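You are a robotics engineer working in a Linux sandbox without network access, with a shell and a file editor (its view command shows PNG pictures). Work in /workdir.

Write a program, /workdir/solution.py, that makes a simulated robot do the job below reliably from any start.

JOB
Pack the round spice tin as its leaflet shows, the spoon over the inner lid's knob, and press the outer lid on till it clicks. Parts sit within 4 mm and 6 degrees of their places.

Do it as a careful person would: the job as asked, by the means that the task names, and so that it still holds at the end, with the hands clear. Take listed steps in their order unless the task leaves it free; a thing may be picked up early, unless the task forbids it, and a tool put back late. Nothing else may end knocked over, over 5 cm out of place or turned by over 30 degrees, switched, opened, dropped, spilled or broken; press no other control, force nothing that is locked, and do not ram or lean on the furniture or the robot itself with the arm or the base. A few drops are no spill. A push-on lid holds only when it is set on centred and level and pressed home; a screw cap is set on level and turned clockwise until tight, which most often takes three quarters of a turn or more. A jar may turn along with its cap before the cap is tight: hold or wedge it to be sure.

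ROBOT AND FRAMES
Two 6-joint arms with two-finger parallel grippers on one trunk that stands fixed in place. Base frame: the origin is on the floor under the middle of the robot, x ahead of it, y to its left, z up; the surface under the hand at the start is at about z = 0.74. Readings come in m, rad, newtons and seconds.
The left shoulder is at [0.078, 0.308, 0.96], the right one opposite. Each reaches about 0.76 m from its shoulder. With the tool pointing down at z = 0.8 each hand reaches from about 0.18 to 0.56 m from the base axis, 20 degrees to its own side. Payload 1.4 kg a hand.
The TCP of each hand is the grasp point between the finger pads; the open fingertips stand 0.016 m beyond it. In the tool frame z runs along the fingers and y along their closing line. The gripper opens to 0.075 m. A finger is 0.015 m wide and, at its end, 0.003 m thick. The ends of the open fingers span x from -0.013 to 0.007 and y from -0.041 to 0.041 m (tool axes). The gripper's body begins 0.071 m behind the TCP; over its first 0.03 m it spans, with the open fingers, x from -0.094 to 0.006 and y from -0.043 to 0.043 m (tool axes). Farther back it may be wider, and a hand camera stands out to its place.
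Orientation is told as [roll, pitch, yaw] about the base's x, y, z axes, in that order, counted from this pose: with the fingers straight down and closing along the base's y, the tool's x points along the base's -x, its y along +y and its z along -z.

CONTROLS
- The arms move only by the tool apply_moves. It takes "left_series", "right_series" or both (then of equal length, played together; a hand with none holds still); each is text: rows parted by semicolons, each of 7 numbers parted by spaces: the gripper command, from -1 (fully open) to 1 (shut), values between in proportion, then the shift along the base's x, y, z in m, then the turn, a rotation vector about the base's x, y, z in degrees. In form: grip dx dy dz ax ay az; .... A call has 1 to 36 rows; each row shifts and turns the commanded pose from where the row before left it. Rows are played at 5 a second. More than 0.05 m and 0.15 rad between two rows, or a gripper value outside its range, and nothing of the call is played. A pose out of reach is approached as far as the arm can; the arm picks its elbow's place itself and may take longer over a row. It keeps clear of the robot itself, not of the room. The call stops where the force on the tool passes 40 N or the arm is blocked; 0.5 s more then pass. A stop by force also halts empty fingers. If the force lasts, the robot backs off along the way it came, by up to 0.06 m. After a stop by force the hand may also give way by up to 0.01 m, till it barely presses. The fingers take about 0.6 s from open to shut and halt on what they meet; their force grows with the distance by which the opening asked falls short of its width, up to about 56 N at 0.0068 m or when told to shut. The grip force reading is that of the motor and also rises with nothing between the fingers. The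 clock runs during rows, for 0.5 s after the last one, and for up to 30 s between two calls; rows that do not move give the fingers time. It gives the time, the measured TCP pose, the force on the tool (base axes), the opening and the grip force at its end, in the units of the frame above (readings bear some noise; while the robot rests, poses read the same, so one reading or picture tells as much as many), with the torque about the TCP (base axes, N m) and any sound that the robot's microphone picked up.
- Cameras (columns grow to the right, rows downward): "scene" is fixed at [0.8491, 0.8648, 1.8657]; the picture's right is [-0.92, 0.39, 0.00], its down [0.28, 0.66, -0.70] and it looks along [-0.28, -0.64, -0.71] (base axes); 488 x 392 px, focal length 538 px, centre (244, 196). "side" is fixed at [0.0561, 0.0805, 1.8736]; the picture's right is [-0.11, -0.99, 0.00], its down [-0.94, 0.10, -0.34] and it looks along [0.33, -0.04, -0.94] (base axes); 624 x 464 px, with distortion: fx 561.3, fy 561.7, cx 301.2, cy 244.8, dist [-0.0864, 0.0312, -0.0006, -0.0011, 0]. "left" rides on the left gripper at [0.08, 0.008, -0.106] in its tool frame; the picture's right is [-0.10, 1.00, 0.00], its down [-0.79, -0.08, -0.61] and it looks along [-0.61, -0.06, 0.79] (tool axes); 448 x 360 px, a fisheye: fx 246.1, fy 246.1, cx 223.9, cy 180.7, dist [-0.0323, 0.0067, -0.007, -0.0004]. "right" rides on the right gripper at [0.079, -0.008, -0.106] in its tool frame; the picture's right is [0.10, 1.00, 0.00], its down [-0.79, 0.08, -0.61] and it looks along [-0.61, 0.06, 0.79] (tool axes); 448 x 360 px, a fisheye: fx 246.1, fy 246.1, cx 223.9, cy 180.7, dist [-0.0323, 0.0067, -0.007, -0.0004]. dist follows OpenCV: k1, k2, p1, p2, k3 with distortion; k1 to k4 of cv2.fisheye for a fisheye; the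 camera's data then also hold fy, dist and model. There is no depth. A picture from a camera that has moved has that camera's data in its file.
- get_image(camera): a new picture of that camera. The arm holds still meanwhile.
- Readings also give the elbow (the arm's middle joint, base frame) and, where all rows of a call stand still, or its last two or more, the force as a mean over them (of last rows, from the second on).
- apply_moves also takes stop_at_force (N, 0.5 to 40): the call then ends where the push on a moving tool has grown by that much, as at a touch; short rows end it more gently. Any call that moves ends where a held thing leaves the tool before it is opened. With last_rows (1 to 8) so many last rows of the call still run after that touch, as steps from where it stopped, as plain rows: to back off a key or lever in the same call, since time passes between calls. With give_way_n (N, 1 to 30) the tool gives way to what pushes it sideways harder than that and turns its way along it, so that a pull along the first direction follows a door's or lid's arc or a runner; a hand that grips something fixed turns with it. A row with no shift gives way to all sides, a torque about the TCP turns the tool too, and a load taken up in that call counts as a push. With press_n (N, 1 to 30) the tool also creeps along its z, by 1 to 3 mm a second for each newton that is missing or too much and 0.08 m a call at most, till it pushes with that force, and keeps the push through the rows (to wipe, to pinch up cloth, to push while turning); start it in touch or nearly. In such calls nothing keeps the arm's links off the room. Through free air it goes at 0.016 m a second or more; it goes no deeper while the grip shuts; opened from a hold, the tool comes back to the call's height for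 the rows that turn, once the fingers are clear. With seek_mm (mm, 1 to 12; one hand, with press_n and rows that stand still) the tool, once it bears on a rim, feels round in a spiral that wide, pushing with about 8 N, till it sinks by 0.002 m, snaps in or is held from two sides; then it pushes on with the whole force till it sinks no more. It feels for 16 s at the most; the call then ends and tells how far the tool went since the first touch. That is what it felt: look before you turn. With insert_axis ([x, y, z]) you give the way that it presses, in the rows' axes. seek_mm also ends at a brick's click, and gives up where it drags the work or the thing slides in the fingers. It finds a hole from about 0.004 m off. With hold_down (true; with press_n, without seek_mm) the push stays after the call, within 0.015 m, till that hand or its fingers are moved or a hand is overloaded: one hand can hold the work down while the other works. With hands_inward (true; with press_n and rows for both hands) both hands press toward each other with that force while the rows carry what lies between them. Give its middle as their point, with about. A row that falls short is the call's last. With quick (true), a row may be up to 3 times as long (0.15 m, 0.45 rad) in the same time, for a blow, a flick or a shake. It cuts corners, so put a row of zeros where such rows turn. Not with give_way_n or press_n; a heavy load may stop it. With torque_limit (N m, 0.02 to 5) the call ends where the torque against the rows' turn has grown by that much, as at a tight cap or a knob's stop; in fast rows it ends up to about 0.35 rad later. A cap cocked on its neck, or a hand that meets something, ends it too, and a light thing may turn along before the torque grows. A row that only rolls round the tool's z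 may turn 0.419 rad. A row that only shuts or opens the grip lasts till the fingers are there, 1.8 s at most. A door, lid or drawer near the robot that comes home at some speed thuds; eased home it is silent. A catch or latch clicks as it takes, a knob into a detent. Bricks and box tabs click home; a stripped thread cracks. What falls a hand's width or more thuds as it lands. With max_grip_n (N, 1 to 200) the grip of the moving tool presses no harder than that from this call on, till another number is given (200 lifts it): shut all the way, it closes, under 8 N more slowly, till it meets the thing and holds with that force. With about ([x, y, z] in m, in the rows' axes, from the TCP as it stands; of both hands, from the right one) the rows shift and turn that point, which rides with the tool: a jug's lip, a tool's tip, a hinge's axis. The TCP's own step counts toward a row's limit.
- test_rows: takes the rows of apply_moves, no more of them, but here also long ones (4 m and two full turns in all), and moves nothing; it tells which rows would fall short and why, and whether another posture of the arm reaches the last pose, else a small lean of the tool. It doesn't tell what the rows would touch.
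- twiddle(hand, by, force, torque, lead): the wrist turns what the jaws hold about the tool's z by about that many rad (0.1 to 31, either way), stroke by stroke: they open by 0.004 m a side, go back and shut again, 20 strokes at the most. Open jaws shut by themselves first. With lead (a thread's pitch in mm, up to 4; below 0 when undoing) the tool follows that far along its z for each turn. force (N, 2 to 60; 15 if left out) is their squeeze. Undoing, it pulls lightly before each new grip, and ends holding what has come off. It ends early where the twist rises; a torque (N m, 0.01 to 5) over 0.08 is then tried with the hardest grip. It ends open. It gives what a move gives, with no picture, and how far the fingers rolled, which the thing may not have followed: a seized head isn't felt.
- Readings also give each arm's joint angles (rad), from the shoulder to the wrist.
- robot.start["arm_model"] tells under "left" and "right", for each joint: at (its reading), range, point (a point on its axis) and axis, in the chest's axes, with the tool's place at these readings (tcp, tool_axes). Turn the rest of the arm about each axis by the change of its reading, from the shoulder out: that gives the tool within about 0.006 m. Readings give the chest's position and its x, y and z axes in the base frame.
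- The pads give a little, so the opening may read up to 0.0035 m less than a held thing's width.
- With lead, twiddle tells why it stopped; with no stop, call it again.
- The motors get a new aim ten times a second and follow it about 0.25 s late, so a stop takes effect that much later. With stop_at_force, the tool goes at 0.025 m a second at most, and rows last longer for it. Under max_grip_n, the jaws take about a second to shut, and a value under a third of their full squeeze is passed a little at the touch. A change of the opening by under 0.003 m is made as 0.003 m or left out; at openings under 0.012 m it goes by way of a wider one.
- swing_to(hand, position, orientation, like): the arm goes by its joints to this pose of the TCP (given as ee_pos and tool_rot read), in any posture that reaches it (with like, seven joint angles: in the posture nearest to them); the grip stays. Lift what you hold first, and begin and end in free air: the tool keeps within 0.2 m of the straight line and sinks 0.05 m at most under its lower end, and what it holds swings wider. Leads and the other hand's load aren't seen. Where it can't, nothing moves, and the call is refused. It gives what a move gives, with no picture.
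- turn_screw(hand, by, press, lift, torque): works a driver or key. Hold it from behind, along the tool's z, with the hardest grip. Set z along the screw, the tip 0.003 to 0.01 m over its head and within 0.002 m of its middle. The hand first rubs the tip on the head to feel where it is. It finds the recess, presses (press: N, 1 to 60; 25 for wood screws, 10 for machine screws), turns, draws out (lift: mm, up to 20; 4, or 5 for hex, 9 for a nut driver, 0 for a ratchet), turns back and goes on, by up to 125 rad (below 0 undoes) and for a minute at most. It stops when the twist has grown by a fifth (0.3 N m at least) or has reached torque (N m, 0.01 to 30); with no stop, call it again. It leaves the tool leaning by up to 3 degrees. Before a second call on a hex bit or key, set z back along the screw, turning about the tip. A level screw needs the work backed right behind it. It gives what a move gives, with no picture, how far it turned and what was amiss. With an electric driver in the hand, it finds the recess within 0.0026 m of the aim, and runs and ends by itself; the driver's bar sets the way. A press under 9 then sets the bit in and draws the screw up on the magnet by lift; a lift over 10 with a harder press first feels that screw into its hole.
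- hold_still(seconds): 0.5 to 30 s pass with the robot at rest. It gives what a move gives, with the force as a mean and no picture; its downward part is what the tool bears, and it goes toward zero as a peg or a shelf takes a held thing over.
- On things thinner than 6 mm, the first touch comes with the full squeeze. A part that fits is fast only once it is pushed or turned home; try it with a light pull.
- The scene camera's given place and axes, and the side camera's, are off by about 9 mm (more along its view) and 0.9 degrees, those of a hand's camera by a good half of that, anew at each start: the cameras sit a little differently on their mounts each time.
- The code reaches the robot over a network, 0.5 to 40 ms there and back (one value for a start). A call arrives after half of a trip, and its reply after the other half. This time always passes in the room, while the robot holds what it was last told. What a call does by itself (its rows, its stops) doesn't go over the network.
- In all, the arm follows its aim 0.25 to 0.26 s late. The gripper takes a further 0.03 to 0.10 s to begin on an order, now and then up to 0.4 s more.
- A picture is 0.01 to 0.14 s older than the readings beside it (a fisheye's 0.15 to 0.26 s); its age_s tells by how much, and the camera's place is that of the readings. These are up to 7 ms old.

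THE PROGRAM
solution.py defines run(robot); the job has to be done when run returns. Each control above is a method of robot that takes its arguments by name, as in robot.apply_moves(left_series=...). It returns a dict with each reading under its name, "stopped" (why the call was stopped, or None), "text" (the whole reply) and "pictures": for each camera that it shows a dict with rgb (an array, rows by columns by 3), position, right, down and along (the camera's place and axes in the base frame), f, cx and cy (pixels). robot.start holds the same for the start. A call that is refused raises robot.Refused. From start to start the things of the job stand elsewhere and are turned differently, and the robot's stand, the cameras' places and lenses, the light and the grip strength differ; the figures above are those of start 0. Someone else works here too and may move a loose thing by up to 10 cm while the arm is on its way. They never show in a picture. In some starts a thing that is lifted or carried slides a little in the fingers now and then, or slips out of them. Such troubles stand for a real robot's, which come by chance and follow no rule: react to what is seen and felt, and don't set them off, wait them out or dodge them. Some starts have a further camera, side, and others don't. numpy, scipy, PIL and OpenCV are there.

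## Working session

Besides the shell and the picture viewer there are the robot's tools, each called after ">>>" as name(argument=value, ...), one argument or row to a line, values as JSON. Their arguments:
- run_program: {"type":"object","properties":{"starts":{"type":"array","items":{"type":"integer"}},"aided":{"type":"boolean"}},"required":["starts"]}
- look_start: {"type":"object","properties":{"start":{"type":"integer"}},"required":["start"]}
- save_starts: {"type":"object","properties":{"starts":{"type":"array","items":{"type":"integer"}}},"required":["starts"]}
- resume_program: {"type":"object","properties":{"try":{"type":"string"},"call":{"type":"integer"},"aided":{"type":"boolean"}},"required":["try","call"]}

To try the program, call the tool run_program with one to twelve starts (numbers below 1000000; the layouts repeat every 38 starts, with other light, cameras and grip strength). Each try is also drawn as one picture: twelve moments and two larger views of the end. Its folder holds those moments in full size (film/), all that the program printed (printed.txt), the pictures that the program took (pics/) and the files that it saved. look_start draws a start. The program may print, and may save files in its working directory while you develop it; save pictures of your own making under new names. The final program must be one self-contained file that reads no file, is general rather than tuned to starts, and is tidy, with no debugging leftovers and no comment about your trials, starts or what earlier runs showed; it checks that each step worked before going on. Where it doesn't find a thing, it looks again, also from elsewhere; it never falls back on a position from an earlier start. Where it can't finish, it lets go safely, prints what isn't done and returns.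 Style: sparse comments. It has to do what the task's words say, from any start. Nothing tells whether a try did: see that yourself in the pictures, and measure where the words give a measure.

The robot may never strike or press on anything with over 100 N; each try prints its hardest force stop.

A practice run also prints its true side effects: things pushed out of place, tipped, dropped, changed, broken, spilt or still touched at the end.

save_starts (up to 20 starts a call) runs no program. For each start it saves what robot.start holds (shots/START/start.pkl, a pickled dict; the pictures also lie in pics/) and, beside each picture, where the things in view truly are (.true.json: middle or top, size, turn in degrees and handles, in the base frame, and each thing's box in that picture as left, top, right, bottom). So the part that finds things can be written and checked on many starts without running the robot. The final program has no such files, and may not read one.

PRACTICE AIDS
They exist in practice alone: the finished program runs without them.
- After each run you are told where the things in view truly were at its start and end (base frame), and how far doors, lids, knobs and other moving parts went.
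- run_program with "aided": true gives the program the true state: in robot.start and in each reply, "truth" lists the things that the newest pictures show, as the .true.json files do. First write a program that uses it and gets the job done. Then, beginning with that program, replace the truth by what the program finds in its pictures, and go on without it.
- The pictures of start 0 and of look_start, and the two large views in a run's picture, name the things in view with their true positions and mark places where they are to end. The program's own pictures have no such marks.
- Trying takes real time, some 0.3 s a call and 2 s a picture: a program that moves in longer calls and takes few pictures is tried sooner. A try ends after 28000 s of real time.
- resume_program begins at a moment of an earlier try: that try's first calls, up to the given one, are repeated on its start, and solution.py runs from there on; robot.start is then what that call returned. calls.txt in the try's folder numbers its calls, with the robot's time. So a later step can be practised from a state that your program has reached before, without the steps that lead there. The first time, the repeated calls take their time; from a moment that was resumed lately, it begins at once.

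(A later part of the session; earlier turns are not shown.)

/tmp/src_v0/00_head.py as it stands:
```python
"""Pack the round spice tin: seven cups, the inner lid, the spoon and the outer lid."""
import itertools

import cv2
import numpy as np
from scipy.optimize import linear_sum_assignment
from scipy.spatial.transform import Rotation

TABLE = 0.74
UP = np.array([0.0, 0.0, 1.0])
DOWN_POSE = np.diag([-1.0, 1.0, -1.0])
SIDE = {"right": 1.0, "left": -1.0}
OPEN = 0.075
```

```bash
cd /workdir && ls && wc -l src/* && cat src/00_head.py src/10_geometry.py src/40_arm.py
```

```text
exp
pics
runs
shots
solution.py
src
start0
tools
view
   17 src/00_head.py
  131 src/10_geometry.py
  266 src/20_picture.py
  199 src/30_belief.py
  175 src/40_arm.py
  164 src/50_view.py
  181 src/55_scene.py
  166 src/60_plan.py
  187 src/70_job.py
  144 src/80_pack.py
 1630 total
"""Pack the round spice tin: seven cups, the inner lid, the spoon and the outer lid."""
import collections
import copy
import itertools

import cv2
import numpy as np
from scipy.optimize import linear_sum_assignment
from scipy.spatial.transform import Rotation

TABLE = 0.74
UP = np.array([0.0, 0.0, 1.0])
DOWN_POSE = np.diag([-1.0, 1.0, -1.0])
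SIDE = {"right": 1.0, "left": -1.0}
OPEN = 0.075
FINGERTIP = np.array([0.002, 0.0, 0.016])


# ---------------------------------------------------------------- geometry

def rx(a):
    c, s = np.cos(a), np.sin(a)
    return np.array([[1, 0, 0], [0, c, -s], [0, s, c]])


def ry(a):
    c, s = np.cos(a), np.sin(a)
    return np.array([[c, 0, s], [0, 1, 0], [-s, 0, c]])


def rz(a):
    c, s = np.cos(a), np.sin(a)
    return np.array([[c, -s, 0], [s, c, 0], [0, 0, 1]])


def turn(vector):
    return cv2.Rodrigues(np.asarray(vector, float))[0]


def turn_vector(R):
    return Rotation.from_matrix(R).as_rotvec()


def norm(v):
    return float(np.linalg.norm(v))


def unit(v):
    return v / (np.linalg.norm(v, axis=-1, keepdims=True) + 1e-12)


def wrap(a):
    return (a + np.pi) % (2 * np.pi) - np.pi


def along(angle):
    return np.array([np.cos(angle), np.sin(angle)])


def bearing(v):
    return float(np.arctan2(v[1], v[0]))


def at(xy, z):
    return np.array([xy[0], xy[1], z])


def circle(radius, z, n):
    a = (np.arange(n) + 0.5) * 2 * np.pi / n
    return np.stack([radius * np.cos(a), radius * np.sin(a), np.full(n, z)], 1)


def tool_axes(heading, pitch=0.0):
    """Fingers down, then leant by pitch so that they point toward the heading."""
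    return rz(heading) @ ry(-pitch) @ DOWN_POSE


class Pose:
    def __init__(self, p, R=np.eye(3)):
        self.p, self.R = np.array(p, float), np.array(R, float)

    def __matmul__(self, other):
        return Pose(self.out(other.p), self.R @ other.R)

    def inv(self):
        return Pose(-self.R.T @ self.p, self.R.T)

    def out(self, points):
        return points @ self.R.T + self.p

    def into(self, points):
        return (points - self.p) @ self.R

    def moved(self, shift, rotation=(0, 0, 0)):
        return Pose(self.p + shift, turn(rotation) @ self.R)


# ---------------------------------------------------------------- arm model

JOINT_LOW = np.array([-2.583, -1.5359, 0.0349, -1.5359, 0.0349, -2.0595])
JOINT_HIGH = np.array([3.019, 2.0595, 3.0543, 1.5359, 3.1067, 2.0595])
UPPER_ARM, FOREARM, WRIST = 0.264, np.array([-0.06, 0.0, 0.245]), 0.074
HAND = np.array([0.044, 0.0, 0.1662])


def shoulder(hand):
    return np.array([0.06, -0.3 * SIDE[hand], 0.96])


def chain(hand, q):
    """The tool's pose, and a point on each joint's axis with that axis."""
    s = SIDE[hand]
    p, R = shoulder(hand), rz(s * q[0])
    points, axes = [p], [s * UP]
    for angle, link in zip(q[1:4], ([0.02, 0, 0], [0, 0, UPPER_ARM], FOREARM)):
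        p = p + R @ link
        R = R @ ry(angle)
        points.append(p)
        axes.append(R[:, 1])
    p = p + WRIST * R[:, 2]
    R = R @ rx(s * (q[4] - np.pi / 2))
    points += [p, p]
    axes += [s * R[:, 0], s * R[:, 2]]
    R = R @ rz(s * q[5])
    return Pose(p + R @ HAND, R), np.array(points), np.array(axes)


def forward(hand, q):
    return chain(hand, q)[0]


def inverse(hand, pose):
    s = SIDE[hand]
    w = pose.p - pose.R @ HAND - shoulder(hand)
    swing = bearing(w)
    M = rz(-swing) @ pose.R
    slope, lean = np.arctan2(M[0, 2], M[2, 2]) % (2 * np.pi), -np.arcsin(M[1, 2])
    roll = bearing((rx(-lean) @ ry(-slope) @ M)[:, 0])
    u, v = norm(w[:2]) - 0.02 - WRIST * np.sin(slope), w[2] - WRIST * np.cos(slope)
    length = norm(FOREARM)
    c = (u * u + v * v - UPPER_ARM ** 2 - length ** 2) / (2 * UPPER_ARM * length)
    if abs(c) > 1:
        return None
    bend = np.arccos(c)
    q2 = np.arctan2(u, v) - np.arctan2(length * np.sin(bend), UPPER_ARM + length * c)
    q3 = bend + np.arctan2(-FOREARM[0], FOREARM[2])
    return np.array([s * swing, q2, q3, slope - q2 - q3, np.pi / 2 + s * lean, s * roll])


# ---------------------------------------------------------------- arms

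class Trouble(Exception):
    """A step did not work; the text says which."""


MID_POSTURE = np.array([0.4, 0.6, 1.3, 1.0, 1.57, 0.0])
# How an arm differs from its readings, in mm and mrad. The rows are the joints' offsets, their change
# with posture, gear play, passing drift, and the errors of the flange and of the stand.
ARM_BIAS = np.array([[1.1, 7.0, -2.6, 0, 0, 0], [-1.6, 3.4, -3.3, -11.3, -11.5, -1.8], [2.7, 1.9, 1.3, 1.2, 1.9, 1.9],
                     [0, 0, 0, 0, 0, 0], [-0.8, 0, -0.9, -1.3, -1.6, -1.3], [-2.2, 0, -2.8, 4.1, -13.6, 0.4]]) / 1000
ARM_SPREAD = np.array([[2.5, 4, 4, 35, 35, 35], [2.5, 4, 3, 3, 4, 2], [1.7, 0.7, 0.7, 0.7, 1, 2.5],
                       [2, 1.6, 1, 2.3, 1.6, 2.9], [0.6, 0.6, 0.8, 3, 3, 5], [1.5, 2, 1.5, 3, 3.5, 1]]) / 1000
PLAY, DRIFT = ARM_BIAS[2], ARM_SPREAD[3]
# The joints' stiffness (N m / rad), how far friction lets them trail their aim, and the least turn worth making.
STIFFNESS = np.array([80.0, 80, 80, 10, 10, 10])
FRICTION = np.array([4, 15, 11, 11, 9, 5.5]) / 1000
LEAST_TURN = np.array([0.8, 1.5, 2, 3, 2, 4]) / 1000


def heading_of(hand, pose):
    """The tool's heading, within half a turn of the way from the shoulder to it."""
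    outward = bearing(pose.p - shoulder(hand))
    return outward + wrap(bearing(pose.R[:, 1]) - np.pi / 2 - outward)


def line(hand, a, b, step):
    """Poses from a to b that turn about the vertical, so that a load stays upright."""
    first, last = heading_of(hand, a), heading_of(hand, b)
    lean = rz(-first) @ a.R
    change = turn_vector(rz(-last) @ b.R @ lean.T)
    n = int(max(norm(b.p - a.p) / step, np.hypot(last - first, norm(change)) / 0.13)) + 1
    return [Pose(a.p + (b.p - a.p) * k, rz(first + (last - first) * k) @ turn(change * k) @ lean)
            for k in np.arange(1, n + 1) / n]


class Arm:
    """Moves one hand in the true frame, through the estimate of how it differs from its readings."""

    def __init__(self, robot, belief, hand):
        self.robot, self.belief, self.hand, self.keys = robot, belief, hand, [hand]
        belief.reset(hand, ARM_SPREAD.ravel())
        self.q, self.lag, self.sag, self.friction = None, np.zeros(6), np.zeros(6), FRICTION
        self.grip, self.load, self.held_width = -1.0, None, None
        self.read(robot.start)
        self.mount, self.aim, self.stopped, self.snapped = camera_mount(hand), self.reading, None, False

    def read(self, reply):
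        rotation = Rotation.from_euler("xyz", reply[self.hand + "_tool_rot"]).as_matrix()
        self.reading = Pose(reply[self.hand + "_ee_pos"], rotation @ DOWN_POSE)
        self.width, self.force = reply[self.hand + "_grip_width"], np.array(reply[self.hand + "_wrist_force"])
        q = inverse(self.hand, self.reading)
        if q is None or q[2] < 0.5:
            q = np.delete(reply[self.hand + "_joint angles"], 2)
        if self.q is not None:
            self.lag = np.clip(self.lag - (q - self.q) / PLAY, -1, 1)
            keep, spread = np.ones(36), np.zeros(36)
            keep[18:24] = np.exp(-np.abs(q - self.q) / 0.08 - 0.05)
            spread[18:24] = DRIFT * np.sqrt(1 - keep[18:24] ** 2)
            self.belief.fade(self.hand, spread, keep)
        self.q = q

    def true_pose(self, q, lag, errors):
        offset, gain, play, drift, flange, stand = errors.reshape(6, 6) + ARM_BIAS
        q = q + offset + gain * (q - MID_POSTURE) + lag * play + drift
        # The wrist's errors are largely made up for at the shoulder.
        q[0] += 0.29 * offset[4]
        shift, pivot = stand[:3] + [0.26 * offset[3], 0, 0], shoulder(self.hand)
        pose = forward(self.hand, q) @ Pose(flange[:3], turn(flange[3:]))
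        return Pose(pivot + shift, turn(stand[3:])) @ pose.moved(-pivot)

    def pose_at(self, values):
        return self.true_pose(self.q, self.lag, values[self.hand])

    @property
    def pose(self):
        return self.pose_at(self.belief)

    def joints_for(self, pose):
        """The joints' readings, gear play aside, at which the tool truly is at this pose."""
        goal = Pose(pose.p - self.pose.p + self.reading.p, pose.R)
        for _ in range(5):
            q = inverse(self.hand, goal)
            if q is None:
                q = inverse(self.hand, goal.moved(0.03 * unit(shoulder(self.hand) - goal.p)))
            if q is None:
                raise Trouble(f"the {self.hand} hand cannot reach that far")
            miss = twist_between(self.true_pose(q, 0.0, self.belief[self.hand]), pose)
            goal = forward(self.hand, q).moved(miss[:3], miss[3:])
        return q

    def strain(self, pose, margin=0.06):
        """How awkward a pose is for the joints; infinite if it is out of reach."""
        q = inverse(self.hand, pose)
        if q is None:
            return np.inf
        q = q - self.belief[self.hand][:6]
        play = np.r_[np.minimum(q - JOINT_LOW, JOINT_HIGH - q), (q[2] - 0.45) / 2]
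        if play.min() < margin:
            return np.inf
        return float((np.maximum(0.25 - play, 0) ** 2).sum() / 0.01 + (q[5] / 1.5) ** 2 + ((q[4] - np.pi / 2) / 0.6) ** 2)

    def play(self, commands, rest=2, **options):
        """Send joint angles as rows, and then rest for so many rows."""
        rows = []
        for command in list(commands) + [None] * rest:
            aim = self.aim if command is None else forward(self.hand, np.clip(command, JOINT_LOW + 0.005, JOINT_HIGH - 0.005))
            step, self.aim = twist_between(self.aim, aim), aim
            n = int(max(norm(step[:3]) / 0.048, norm(step[3:]) / 0.145)) + 1
            rows += ["%.4f %.6f %.6f %.6f %.4f %.4f %.4f" % (self.grip, *step[:3] / n, *np.degrees(step[3:]) / n)] * n
        for i in range(0, len(rows), 36):
            reply = self.robot.apply_moves(**{self.hand + "_series": "; ".join(rows[i:i + 36])}, **options)
            self.read(reply)
            self.snapped |= "snap" in reply["text"] or "click" in reply["text"]
            self.stopped = reply["stopped"] or ("out of reach" if "out of reach" in reply["text"] else None)
            if self.stopped:
                self.aim = self.reading
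                break
        if self.load:
            self.load.loosen(slack(0.0003, 0.0003, 0.004, 0.002))
            if abs(self.width - self.held_width) > 0.005 and self.grip == 1:
                raise Trouble("it slipped from the fingers")

    def move(self, *poses, step=0.012):
        """Go through these poses, each joint aimed so far ahead as its friction holds it back."""
        start, q, commands, way = self.pose, self.q + self.lag * PLAY, [], np.zeros(6)
        for a, b in zip((start, *poses), poses):
            for goal in map(self.joints_for, line(self.hand, a, b, step)):
                moving = np.abs(goal - q) > LEAST_TURN
                way, q = np.where(moving, np.sign(goal - q), way), np.where(moving, goal, q)
                if not commands:
                    commands.append(self.q + self.sag + 0.7 * way * self.friction)
                commands.append(np.where(way, q + way * (self.friction + PLAY), self.q) + self.sag)
        self.play(commands)
        held_up = poses[-1].p[2] < start.p[2] and self.miss(poses[-1])[2] < -0.004
        if not self.stopped and not (held_up and norm(poses[-1].p - start.p) < 0.06):
            surprise = np.clip(commands[-1] - self.q - self.sag - way * self.friction, -0.012, 0.012) * (way != 0)
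            self.sag = np.clip(self.sag + 0.5 * surprise, -0.03, 0.03)
            self.friction = np.clip(self.friction + 0.04 * way * surprise, 0.6 * FRICTION, 1.4 * FRICTION)

    def travel(self, *poses):
        self.move(*poses, step=0.03 if self.load else 0.045)
        if norm(self.pose.p - poses[-1].p) > 0.025:
            raise Trouble(f"the {self.hand} arm was stopped on its way ({self.stopped})")

    def miss(self, pose):
        """How far the foot of the load, or else the fingertips, are from their place at this pose of the tool."""
        here = self.pose
        point = here.into(self.load.pose.p) if self.load else FINGERTIP
        return pose.out(point) - here.out(point)

    def settle(self, pose, across, height, tries=4):
        for attempt in range(tries + 1):
            miss = self.miss(pose)
            there = norm(miss[:2]) < across and abs(miss[2]) < height
            if there or attempt == tries:
                return there
            self.move(pose)

    def push(self, point, force):
        """Push with this force at a point that the hand bears on, where the arm stands."""
        _, points, axes = chain(self.hand, self.q)
        give = np.cross(axes, point - points) @ force / STIFFNESS
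        last = inverse(self.hand, self.aim)
        command = self.q + self.sag + give + np.clip(give, -self.friction, self.friction)
        self.play(np.linspace(last, command, 5)[1:], rest=3)

    def open(self, width=OPEN):
        self.grip = float(np.clip(1 - 2 * width / OPEN, -1, 1))
        self.play([], rest=4)

    def shut(self, force):
        self.grip = 1.0
        self.play([], rest=8, max_grip_n=force)
```

```bash
cd /workdir && cat src/70_job.py src/80_pack.py
```

```text
# ---------------------------------------------------------------- handling

PARK = {"right": Pose([0.28, -0.40, 0.98], tool_axes(-0.4)), "left": Pose([0.28, 0.43, 0.98], tool_axes(0.5))}
# Position, heading and pitch of the poses from which the hands look over the table.
VANTAGES = {"right": [(0.40, -0.25, 0.98, 0, 0), (0.29, -0.26, 0.99, 0, 0), (0.55, -0.35, 0.95, 0, 18),
                      (0.48, -0.14, 0.96, 25, 10), (0.31, -0.06, 0.99, 10, 0)],
            "left": [(0.30, 0.14, 0.99, -10, 0), (0.42, 0.16, 0.97, 0, 5), (0.55, 0.20, 0.95, 0, 22),
                     (0.46, 0.05, 0.95, -30, 15), (0.31, 0.03, 0.97, -70, 5)]}
NAMES = ["tin", *SPICES, "inner lid", "spoon", "outer lid"]


class Handling:
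    """Looking for, taking and setting down the things, each step checked by eye and by feel."""

    def __init__(self, robot):
        self.scene = Scene(robot)
        self.tin, self.right = self.scene.tin, self.scene.arms["right"]
        self.random = np.random.default_rng(1)

    def park(self, arm):
        if norm(arm.pose.p - PARK[arm.hand].p) > 0.03:
            arm.travel(*plan_route(self.scene, arm, PARK[arm.hand]))

    def go(self, arm, pose):
        for other in self.scene.arms.values():
            if other is not arm:
                self.park(other)
        arm.travel(*plan_route(self.scene, arm, pose))

    def calibrate(self, arm):
        for attempt in range(4):
            mount, match = calibrate_mount(arm.hand, self.scene.pictures[arm.hand], arm.width)
            if match > 0.6:
                arm.mount = mount
                return
            x, y, z, heading, pitch = VANTAGES[arm.hand][attempt]
            self.go(arm, Pose([x, y, z], tool_axes(*np.radians([heading, pitch]))))
            self.scene.picture(arm)
        raise Trouble(f"the {arm.hand} camera does not show its fingers")

    def found(self, names):
        return all(thing and (thing.carrier or thing.sightings > 1) for thing in map(self.scene.get, names))

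    def survey(self, names, thorough=False):
        """Look over the whole table, from other poses each time round, till these things are found."""
        for scatter in (0.0 if thorough else 0.5, 1.0, 1.0):
            for hand, vantages in VANTAGES.items():
                arm = self.scene.arms[hand]
                for vantage in vantages:
                    if self.found(names) and not thorough:
                        return
                    x, y, z, heading, pitch = vantage + scatter * self.random.uniform(-1, 1, 5) * [0.04, 0.05, 0.02, 25, 4]
                    pose = Pose([x, y, z], tool_axes(*np.radians([heading, pitch])))
                    if arm.strain(pose) < np.inf and Room(self.scene).gaps([pose], hand_points(OPEN))[0] > 0.02:
                        self.go(arm, pose)
                        view = self.scene.look(arm, search=True)
                        if thorough:
                            self.scene.find_leaflet(view)
            thorough = False
        if not self.found(names):
            raise Trouble("not found: " + ", ".join(name for name in names if not self.found([name])))

    def inspect(self, arm, point, turned=0.0, search=False):
        pose = plan_viewpoint(self.scene, arm, point, turned)
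        if pose:
            self.go(arm, pose)
            return self.scene.look(arm, search)

    def locate(self, name):
        """The thing of this name; if it is not where it was, look around there and then everywhere."""
        last = self.scene.spices.get(name) or next((thing for thing in self.scene.things if thing.name == name), None)
        if last and last.known:
            arm = min(self.scene.arms.values(), key=lambda arm: norm(arm.pose.p - last.pose.p))
            for turned in (0.0, 0.9, -0.9):
                if not self.found([name]):
                    self.inspect(arm, at(last.xy, TABLE + 0.03), turned, search=True)
        self.survey([name])
        return self.scene.get(name)

    def take(self, name, carry):
        arm, grip, thing = carry.arm, carry.grip, self.scene.get(name)
        planned, tight = upright(thing), thing.carrier is self.tin and thing in self.scene.cups

        def grasp(height):
            return (upright(thing) @ grip.hold(carry.turned, carry.pitch)).moved(height * UP)

        def check():
            self.scene.look(arm)
            moved = twist_between(planned, upright(thing))
            if self.scene.get(name) is not thing or norm(moved[:2]) > 0.012 or abs(moved[5]) > 0.2:
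                raise Trouble("it is no longer where it was")

        arm.open(grip.width + 0.008 if tight else grip.opening)
        above = thing.shape.height - grip.point[2] + 0.008
        if visible_share(self.scene, arm, grasp(0.055), thing) < 0.5:
            self.inspect(arm, thing.pose.p + thing.shape.height * UP)
        self.go(arm, grasp(0.055))
        check()
        arm.move(grasp(above))
        check()
        arm.settle(grasp(above), 0.0012 if tight else 0.003, 0.005, 3)
        arm.move(grasp(0.0))
        if arm.miss(grasp(0.0))[2] < -0.007 or not (arm.settle(grasp(0.0), 0.002, 0.0015) or norm(arm.miss(grasp(0.0))) < 0.004):
            raise Trouble("the fingers did not get around it")
        arm.shut(grip.force)
        if abs(arm.width - grip.width) > 0.0035:
            raise Trouble(f"the fingers closed to {arm.width * 1000:.0f} mm instead of on it")
        self.scene.grasped(arm, thing, grip)
        clear = max(0.0, BEAM_FRONT + 0.014 - thing.pose.out(underside(thing.shape))[:, 0].min())
        low = arm.pose.moved([clear, 0, 0.01])
        arm.move(low, low.moved((TABLE + TRAVEL_HEIGHT - 0.01 - min(thing.pose.p[2], TABLE + 0.05)) * UP))
        self.watch(arm)

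    def watch(self, arm):
        """See how the load sits in the fingers."""
        view = self.scene.look(arm)
        if view.misses(arm.load) and abs(arm.width - arm.held_width) > 0.0015:
            raise Trouble("it has shifted in the fingers")

    @staticmethod
    def holding(arm, pose):
        """The tool's pose that brings the load to this pose."""
        return pose @ arm.load.pose.inv() @ arm.pose

    def align(self, arm, goal, across):
        """Bring the load to its goal in the air, till a new picture shows it there."""
        for _ in range(3):
            arm.settle(self.holding(arm, goal()), across, 0.0025)
            self.watch(arm)
            if norm((goal().p - arm.load.pose.p)[:2]) < 1.3 * across:
                return

    def pass_edge(self, arm, goal, edge, below, across):
        """Lower the load past an edge that is so high above its goal, to so far below that edge."""
        for attempt in range(7):
            scatter = 0.0012 * (attempt > 1) * along(2.4 * attempt)
            self.align(arm, lambda: goal().moved(at(scatter, edge + 0.005)), across)
            arm.move(self.holding(arm, goal().moved(at(scatter, edge - below))))
            if arm.load.pose.p[2] < goal().p[2] + edge - min(below / 2, 0.005):
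                return
        raise Trouble("it does not go in")

    def land(self, arm, goal, across, drop=0.003):
        """Go down the last millimetres till the load stands, or would fall by no more than drop."""
        arm.move(self.holding(arm, goal().moved(0.005 * UP)))
        self.watch(arm)
        for _ in range(4):
            arm.move(self.holding(arm, goal()))
            miss = goal().p - arm.load.pose.p
            if norm(miss[:2]) < across and miss[2] > -0.002:
                return
        if miss[2] < -drop:
            raise Trouble("something is in the way of setting it down")

    def release(self, arm, z, carrier, play):
        arm.open(arm.width + play)
        self.scene.released(arm, z, carrier)
        arm.move(arm.pose.moved(0.015 * UP), arm.pose.moved(0.055 * UP), step=0.008)
        return self.scene.look(arm)

    def set_down(self, arm, spot):
        self.go(arm, self.holding(arm, spot.moved(0.055 * UP)))
        self.watch(arm)
        if Room(self.scene).clearance(spot.out(underside(arm.load.shape))) < 0.008:
            raise Trouble("the spot to set it down is taken")
        self.land(arm, lambda: spot, 0.01, 0.005)
        self.release(arm, TABLE, None, 0.018)

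    def nudge(self, cup, goal):
        """Slide a cup along the floor of the tin with the fingertips spread inside its rim."""
        arm, grip = self.right, Grip(0, CUP_HEIGHT - 0.006, 0.022, 0.022, 0)
        outward = bearing(cup.pose.p - shoulder(arm.hand))
        holds = [grip.hold(outward + turned, pitch) for turned in HEADINGS[6:-6] for pitch in PITCHES[2:8]]
        hold = min(holds, key=lambda hold: arm.strain(upright(cup) @ hold) + 5 * (1 + hold.R[2, 2]))
        arm.open(grip.opening)
        self.go(arm, (upright(cup) @ hold).moved(0.04 * UP))
        self.scene.look(arm)
        arm.settle((upright(cup) @ hold).moved(0.012 * UP), 0.003, 0.003)
        arm.settle(upright(cup) @ hold, 0.0015, 0.0015, 3)
        arm.open(0.040)
        shift = at((goal().p - cup.pose.p)[:2], 0)
        cup.put(Pose(cup.pose.p + shift), slack(0.002, 0.0004, 0.003), self.tin)
        arm.settle((upright(cup) @ hold).moved(0.0006 * unit(shift)), 0.0008, 0.003)
        arm.open(grip.opening)
        arm.move(arm.pose.moved(0.05 * UP))
        self.scene.look(arm)

# ---------------------------------------------------------------- the job

RING, FLOOR, TIN_INSIDE = 0.058, 0.004, 0.088
SEATS = {**dict.fromkeys(SPICES, FLOOR), "inner lid": 0.046, "spoon": 0.049, "outer lid": 0.045}
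# The leaflet's places around the salt, clockwise from above, and the way that the spoon's bowl points.
BEARINGS = {name: -k * np.pi / 3 for k, name in enumerate(SPICES) if k}
BEARINGS["spoon"] = BEARINGS["coriander"]


class Packing(Handling):
    def ring_turn(self, without=None):
        """The turn of the ring of cups in the tin's frame: as they stand, or at first as suits the arm."""
        ways_out = [cup.local.p[:2] @ rz(BEARINGS[name])[:2, :2] for name, cup in self.scene.spices.items()
                    if name in BEARINGS and name != without and cup.carrier is self.tin]
        if ways_out:
            return bearing(np.sum(ways_out, 0))
        return bearing(self.tin.pose.into(self.tin.pose.p * 2 - shoulder("right"))) - 0.7

    def seat(self, name, counted=False):
        """Where a thing belongs, in the base frame, going by the other cups or with its own place counted."""
        angle = self.ring_turn(None if counted else name) + BEARINGS.get(name, 0.0)
        xy = RING * along(angle) * (name in BEARINGS and name in SPICES)
        if name == "spoon":
            xy = self.scene.inner.local.p[:2]
        pose = self.tin.pose @ Pose(at(xy, SEATS[name]), rz(angle))
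        return Pose(pose.p, rz(bearing(pose.R[:, 0]) if name == "spoon" else 0.0))

    def fetch(self, name):
        """End with the thing in the right hand, held as its seat needs; returns its yaw at the seat."""
        for _ in range(3):
            self.locate("tin")
            carry = plan_carry(self.scene, self.locate(name), self.seat(name))
            self.take(name, carry)
            if carry.spot is None:
                return carry.yaw
            self.set_down(carry.arm, Pose(carry.spot, rz(carry.yaw)))
        raise Trouble("it cannot be taken the right way")

    def pack(self, name):
        arm, yaw = self.right, self.fetch(name)
        thing, planned = arm.load, self.seat(name)

        def goal():
            seat = self.seat(name)
            if self.tin.doubted or norm(seat.p - planned.p) > 0.02:
                raise Trouble("the tin is no longer where it was")
            return seat if name == "spoon" else Pose(seat.p, rz(yaw))

        if name == "outer lid":
            return self.close(arm, goal)
        edge = (SEATS["inner lid"] + INNER_LID.height if name == "spoon" else TIN.height) - SEATS[name]
        self.go(arm, self.holding(arm, goal().moved((edge + 0.012) * UP)))
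        self.watch(arm)
        if name in SPICES:
            inward = at(unit(self.tin.xy - planned.p[:2]), 0) * (name != "salt")
            self.pass_edge(arm, lambda: goal().moved(0.003 * inward), edge, 0.005, 0.0015)
            self.pass_edge(arm, lambda: self.gap(goal()), CUP_HEIGHT, 0.012, 0.001)
            self.land(arm, goal, 0.0012, 0.009)
            self.release(arm, TABLE + FLOOR, self.tin, 0.006)
        else:
            self.pass_edge(arm, goal, edge, 0.007, 0.0008)
            self.land(arm, goal, 0.0012, 0.004)
            self.release(arm, TABLE + SEATS[name], self.tin, 0.012)

    def gap(self, seat):
        """The place near a seat where a cup has most room between its neighbours and the wall."""
        places = np.vstack([circle(r, 0.0, 16)[:, :2] for r in (0, 0.0007, 0.0014, 0.002, 0.003)]) + seat.p[:2]
        gaps = [TIN_INSIDE - CUP_RADIUS - np.linalg.norm(places - self.tin.xy, axis=1), np.full(len(places), 0.003)]
        gaps += [np.linalg.norm(places - cup.xy, axis=1) - 2 * CUP_RADIUS for cup in self.scene.cups if cup.carrier is self.tin]
        best = (np.min(gaps, 0) - 0.2 * np.linalg.norm(places - seat.p[:2], axis=1)).argmax()
        return Pose(at(places[best], seat.p[2]), seat.R)

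    def offsets(self):
        """How far each packed cup is from its place."""
        return {name: norm(self.seat(name, True).p[:2] - cup.xy) for name, cup in self.scene.spices.items()
                if cup.carrier is self.tin}

    def tidy(self):
        for _ in range(5):
            name, offset = max(self.offsets().items(), key=lambda item: item[1], default=(None, 0.0))
            if offset < 0.0023:
                return
            self.nudge(self.scene.spices[name], lambda: self.seat(name))

    def close(self, arm, goal):
        edge, lid = TIN.height - SEATS["outer lid"], arm.load
        # The lid hides the tin from the camera, so the tin is sighted with the lid held beyond it.
        beyond = at(along(heading_of(arm.hand, self.holding(arm, goal()))), 0)
        views = [self.holding(arm, goal().moved(reach * beyond + 0.035 * UP)) for reach in (0.07, 0.05, 0.03, 0.0)]
        self.go(arm, next((pose for pose in views if arm.strain(pose) < np.inf
                           and Room(self.scene).gaps([pose], hand_points(arm.width))[0] > 0.005), views[-1]))
        self.watch(arm)
        arm.move(self.holding(arm, goal().moved(0.028 * UP)))
        self.align(arm, lambda: goal().moved((edge + 0.004) * UP), 0.0008)
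        aim = np.zeros(3)
        for _ in range(6):
            arm.move(self.holding(arm, goal().moved(aim - 0.006 * UP)))
            self.watch(arm)
            lean = lid.pose.R[:2, 2]
            if lid.pose.p[2] < goal().p[2] + 0.0035 and norm(lean) < 0.03:
                break
            aim = aim - 0.002 * at(unit(lean), 0)
        arm.snapped = False
        for force in (8, 16, 22, 28, 33):
            arm.push(arm.reading.out(FINGERTIP), -force * UP)
            if arm.snapped or arm.stopped:
                break
        arm.push(arm.reading.out(FINGERTIP), np.zeros(3))
        self.release(arm, TABLE + SEATS["outer lid"], self.tin, 0.02)
        if not arm.snapped:
            raise Trouble("it did not click")

    def recover(self, name):
        for arm in self.scene.arms.values():
            if arm.load and abs(arm.width - arm.held_width) < 0.005:
                spot = free_spots(Room(self.scene), arm.load, arm, 1)[0]
                self.set_down(arm, Pose(spot, rz(bearing(arm.load.pose.R[:, 0]))))
            elif arm.load:
                thing, arm.load = arm.load, None
                thing.put(Pose(at(thing.xy, TABLE)), slack(0.01))
                thing.doubted, thing.sightings = True, 0
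                arm.open()
                self.locate(name)
            elif arm.grip > 0.9:
                arm.open(arm.width + 0.02)

    def run(self):
        for arm in self.scene.arms.values():
            self.calibrate(arm)
        self.survey(NAMES, thorough=True)
        for name in NAMES[1:]:
            for attempt in range(5):
                try:
                    self.pack(name)
                    if name in SPICES:
                        self.tidy()
                    break
                except Trouble as trouble:
                    print(f"{name}: {trouble}")
                    self.recover(name)
            else:
                return
        self.park(self.right)
```

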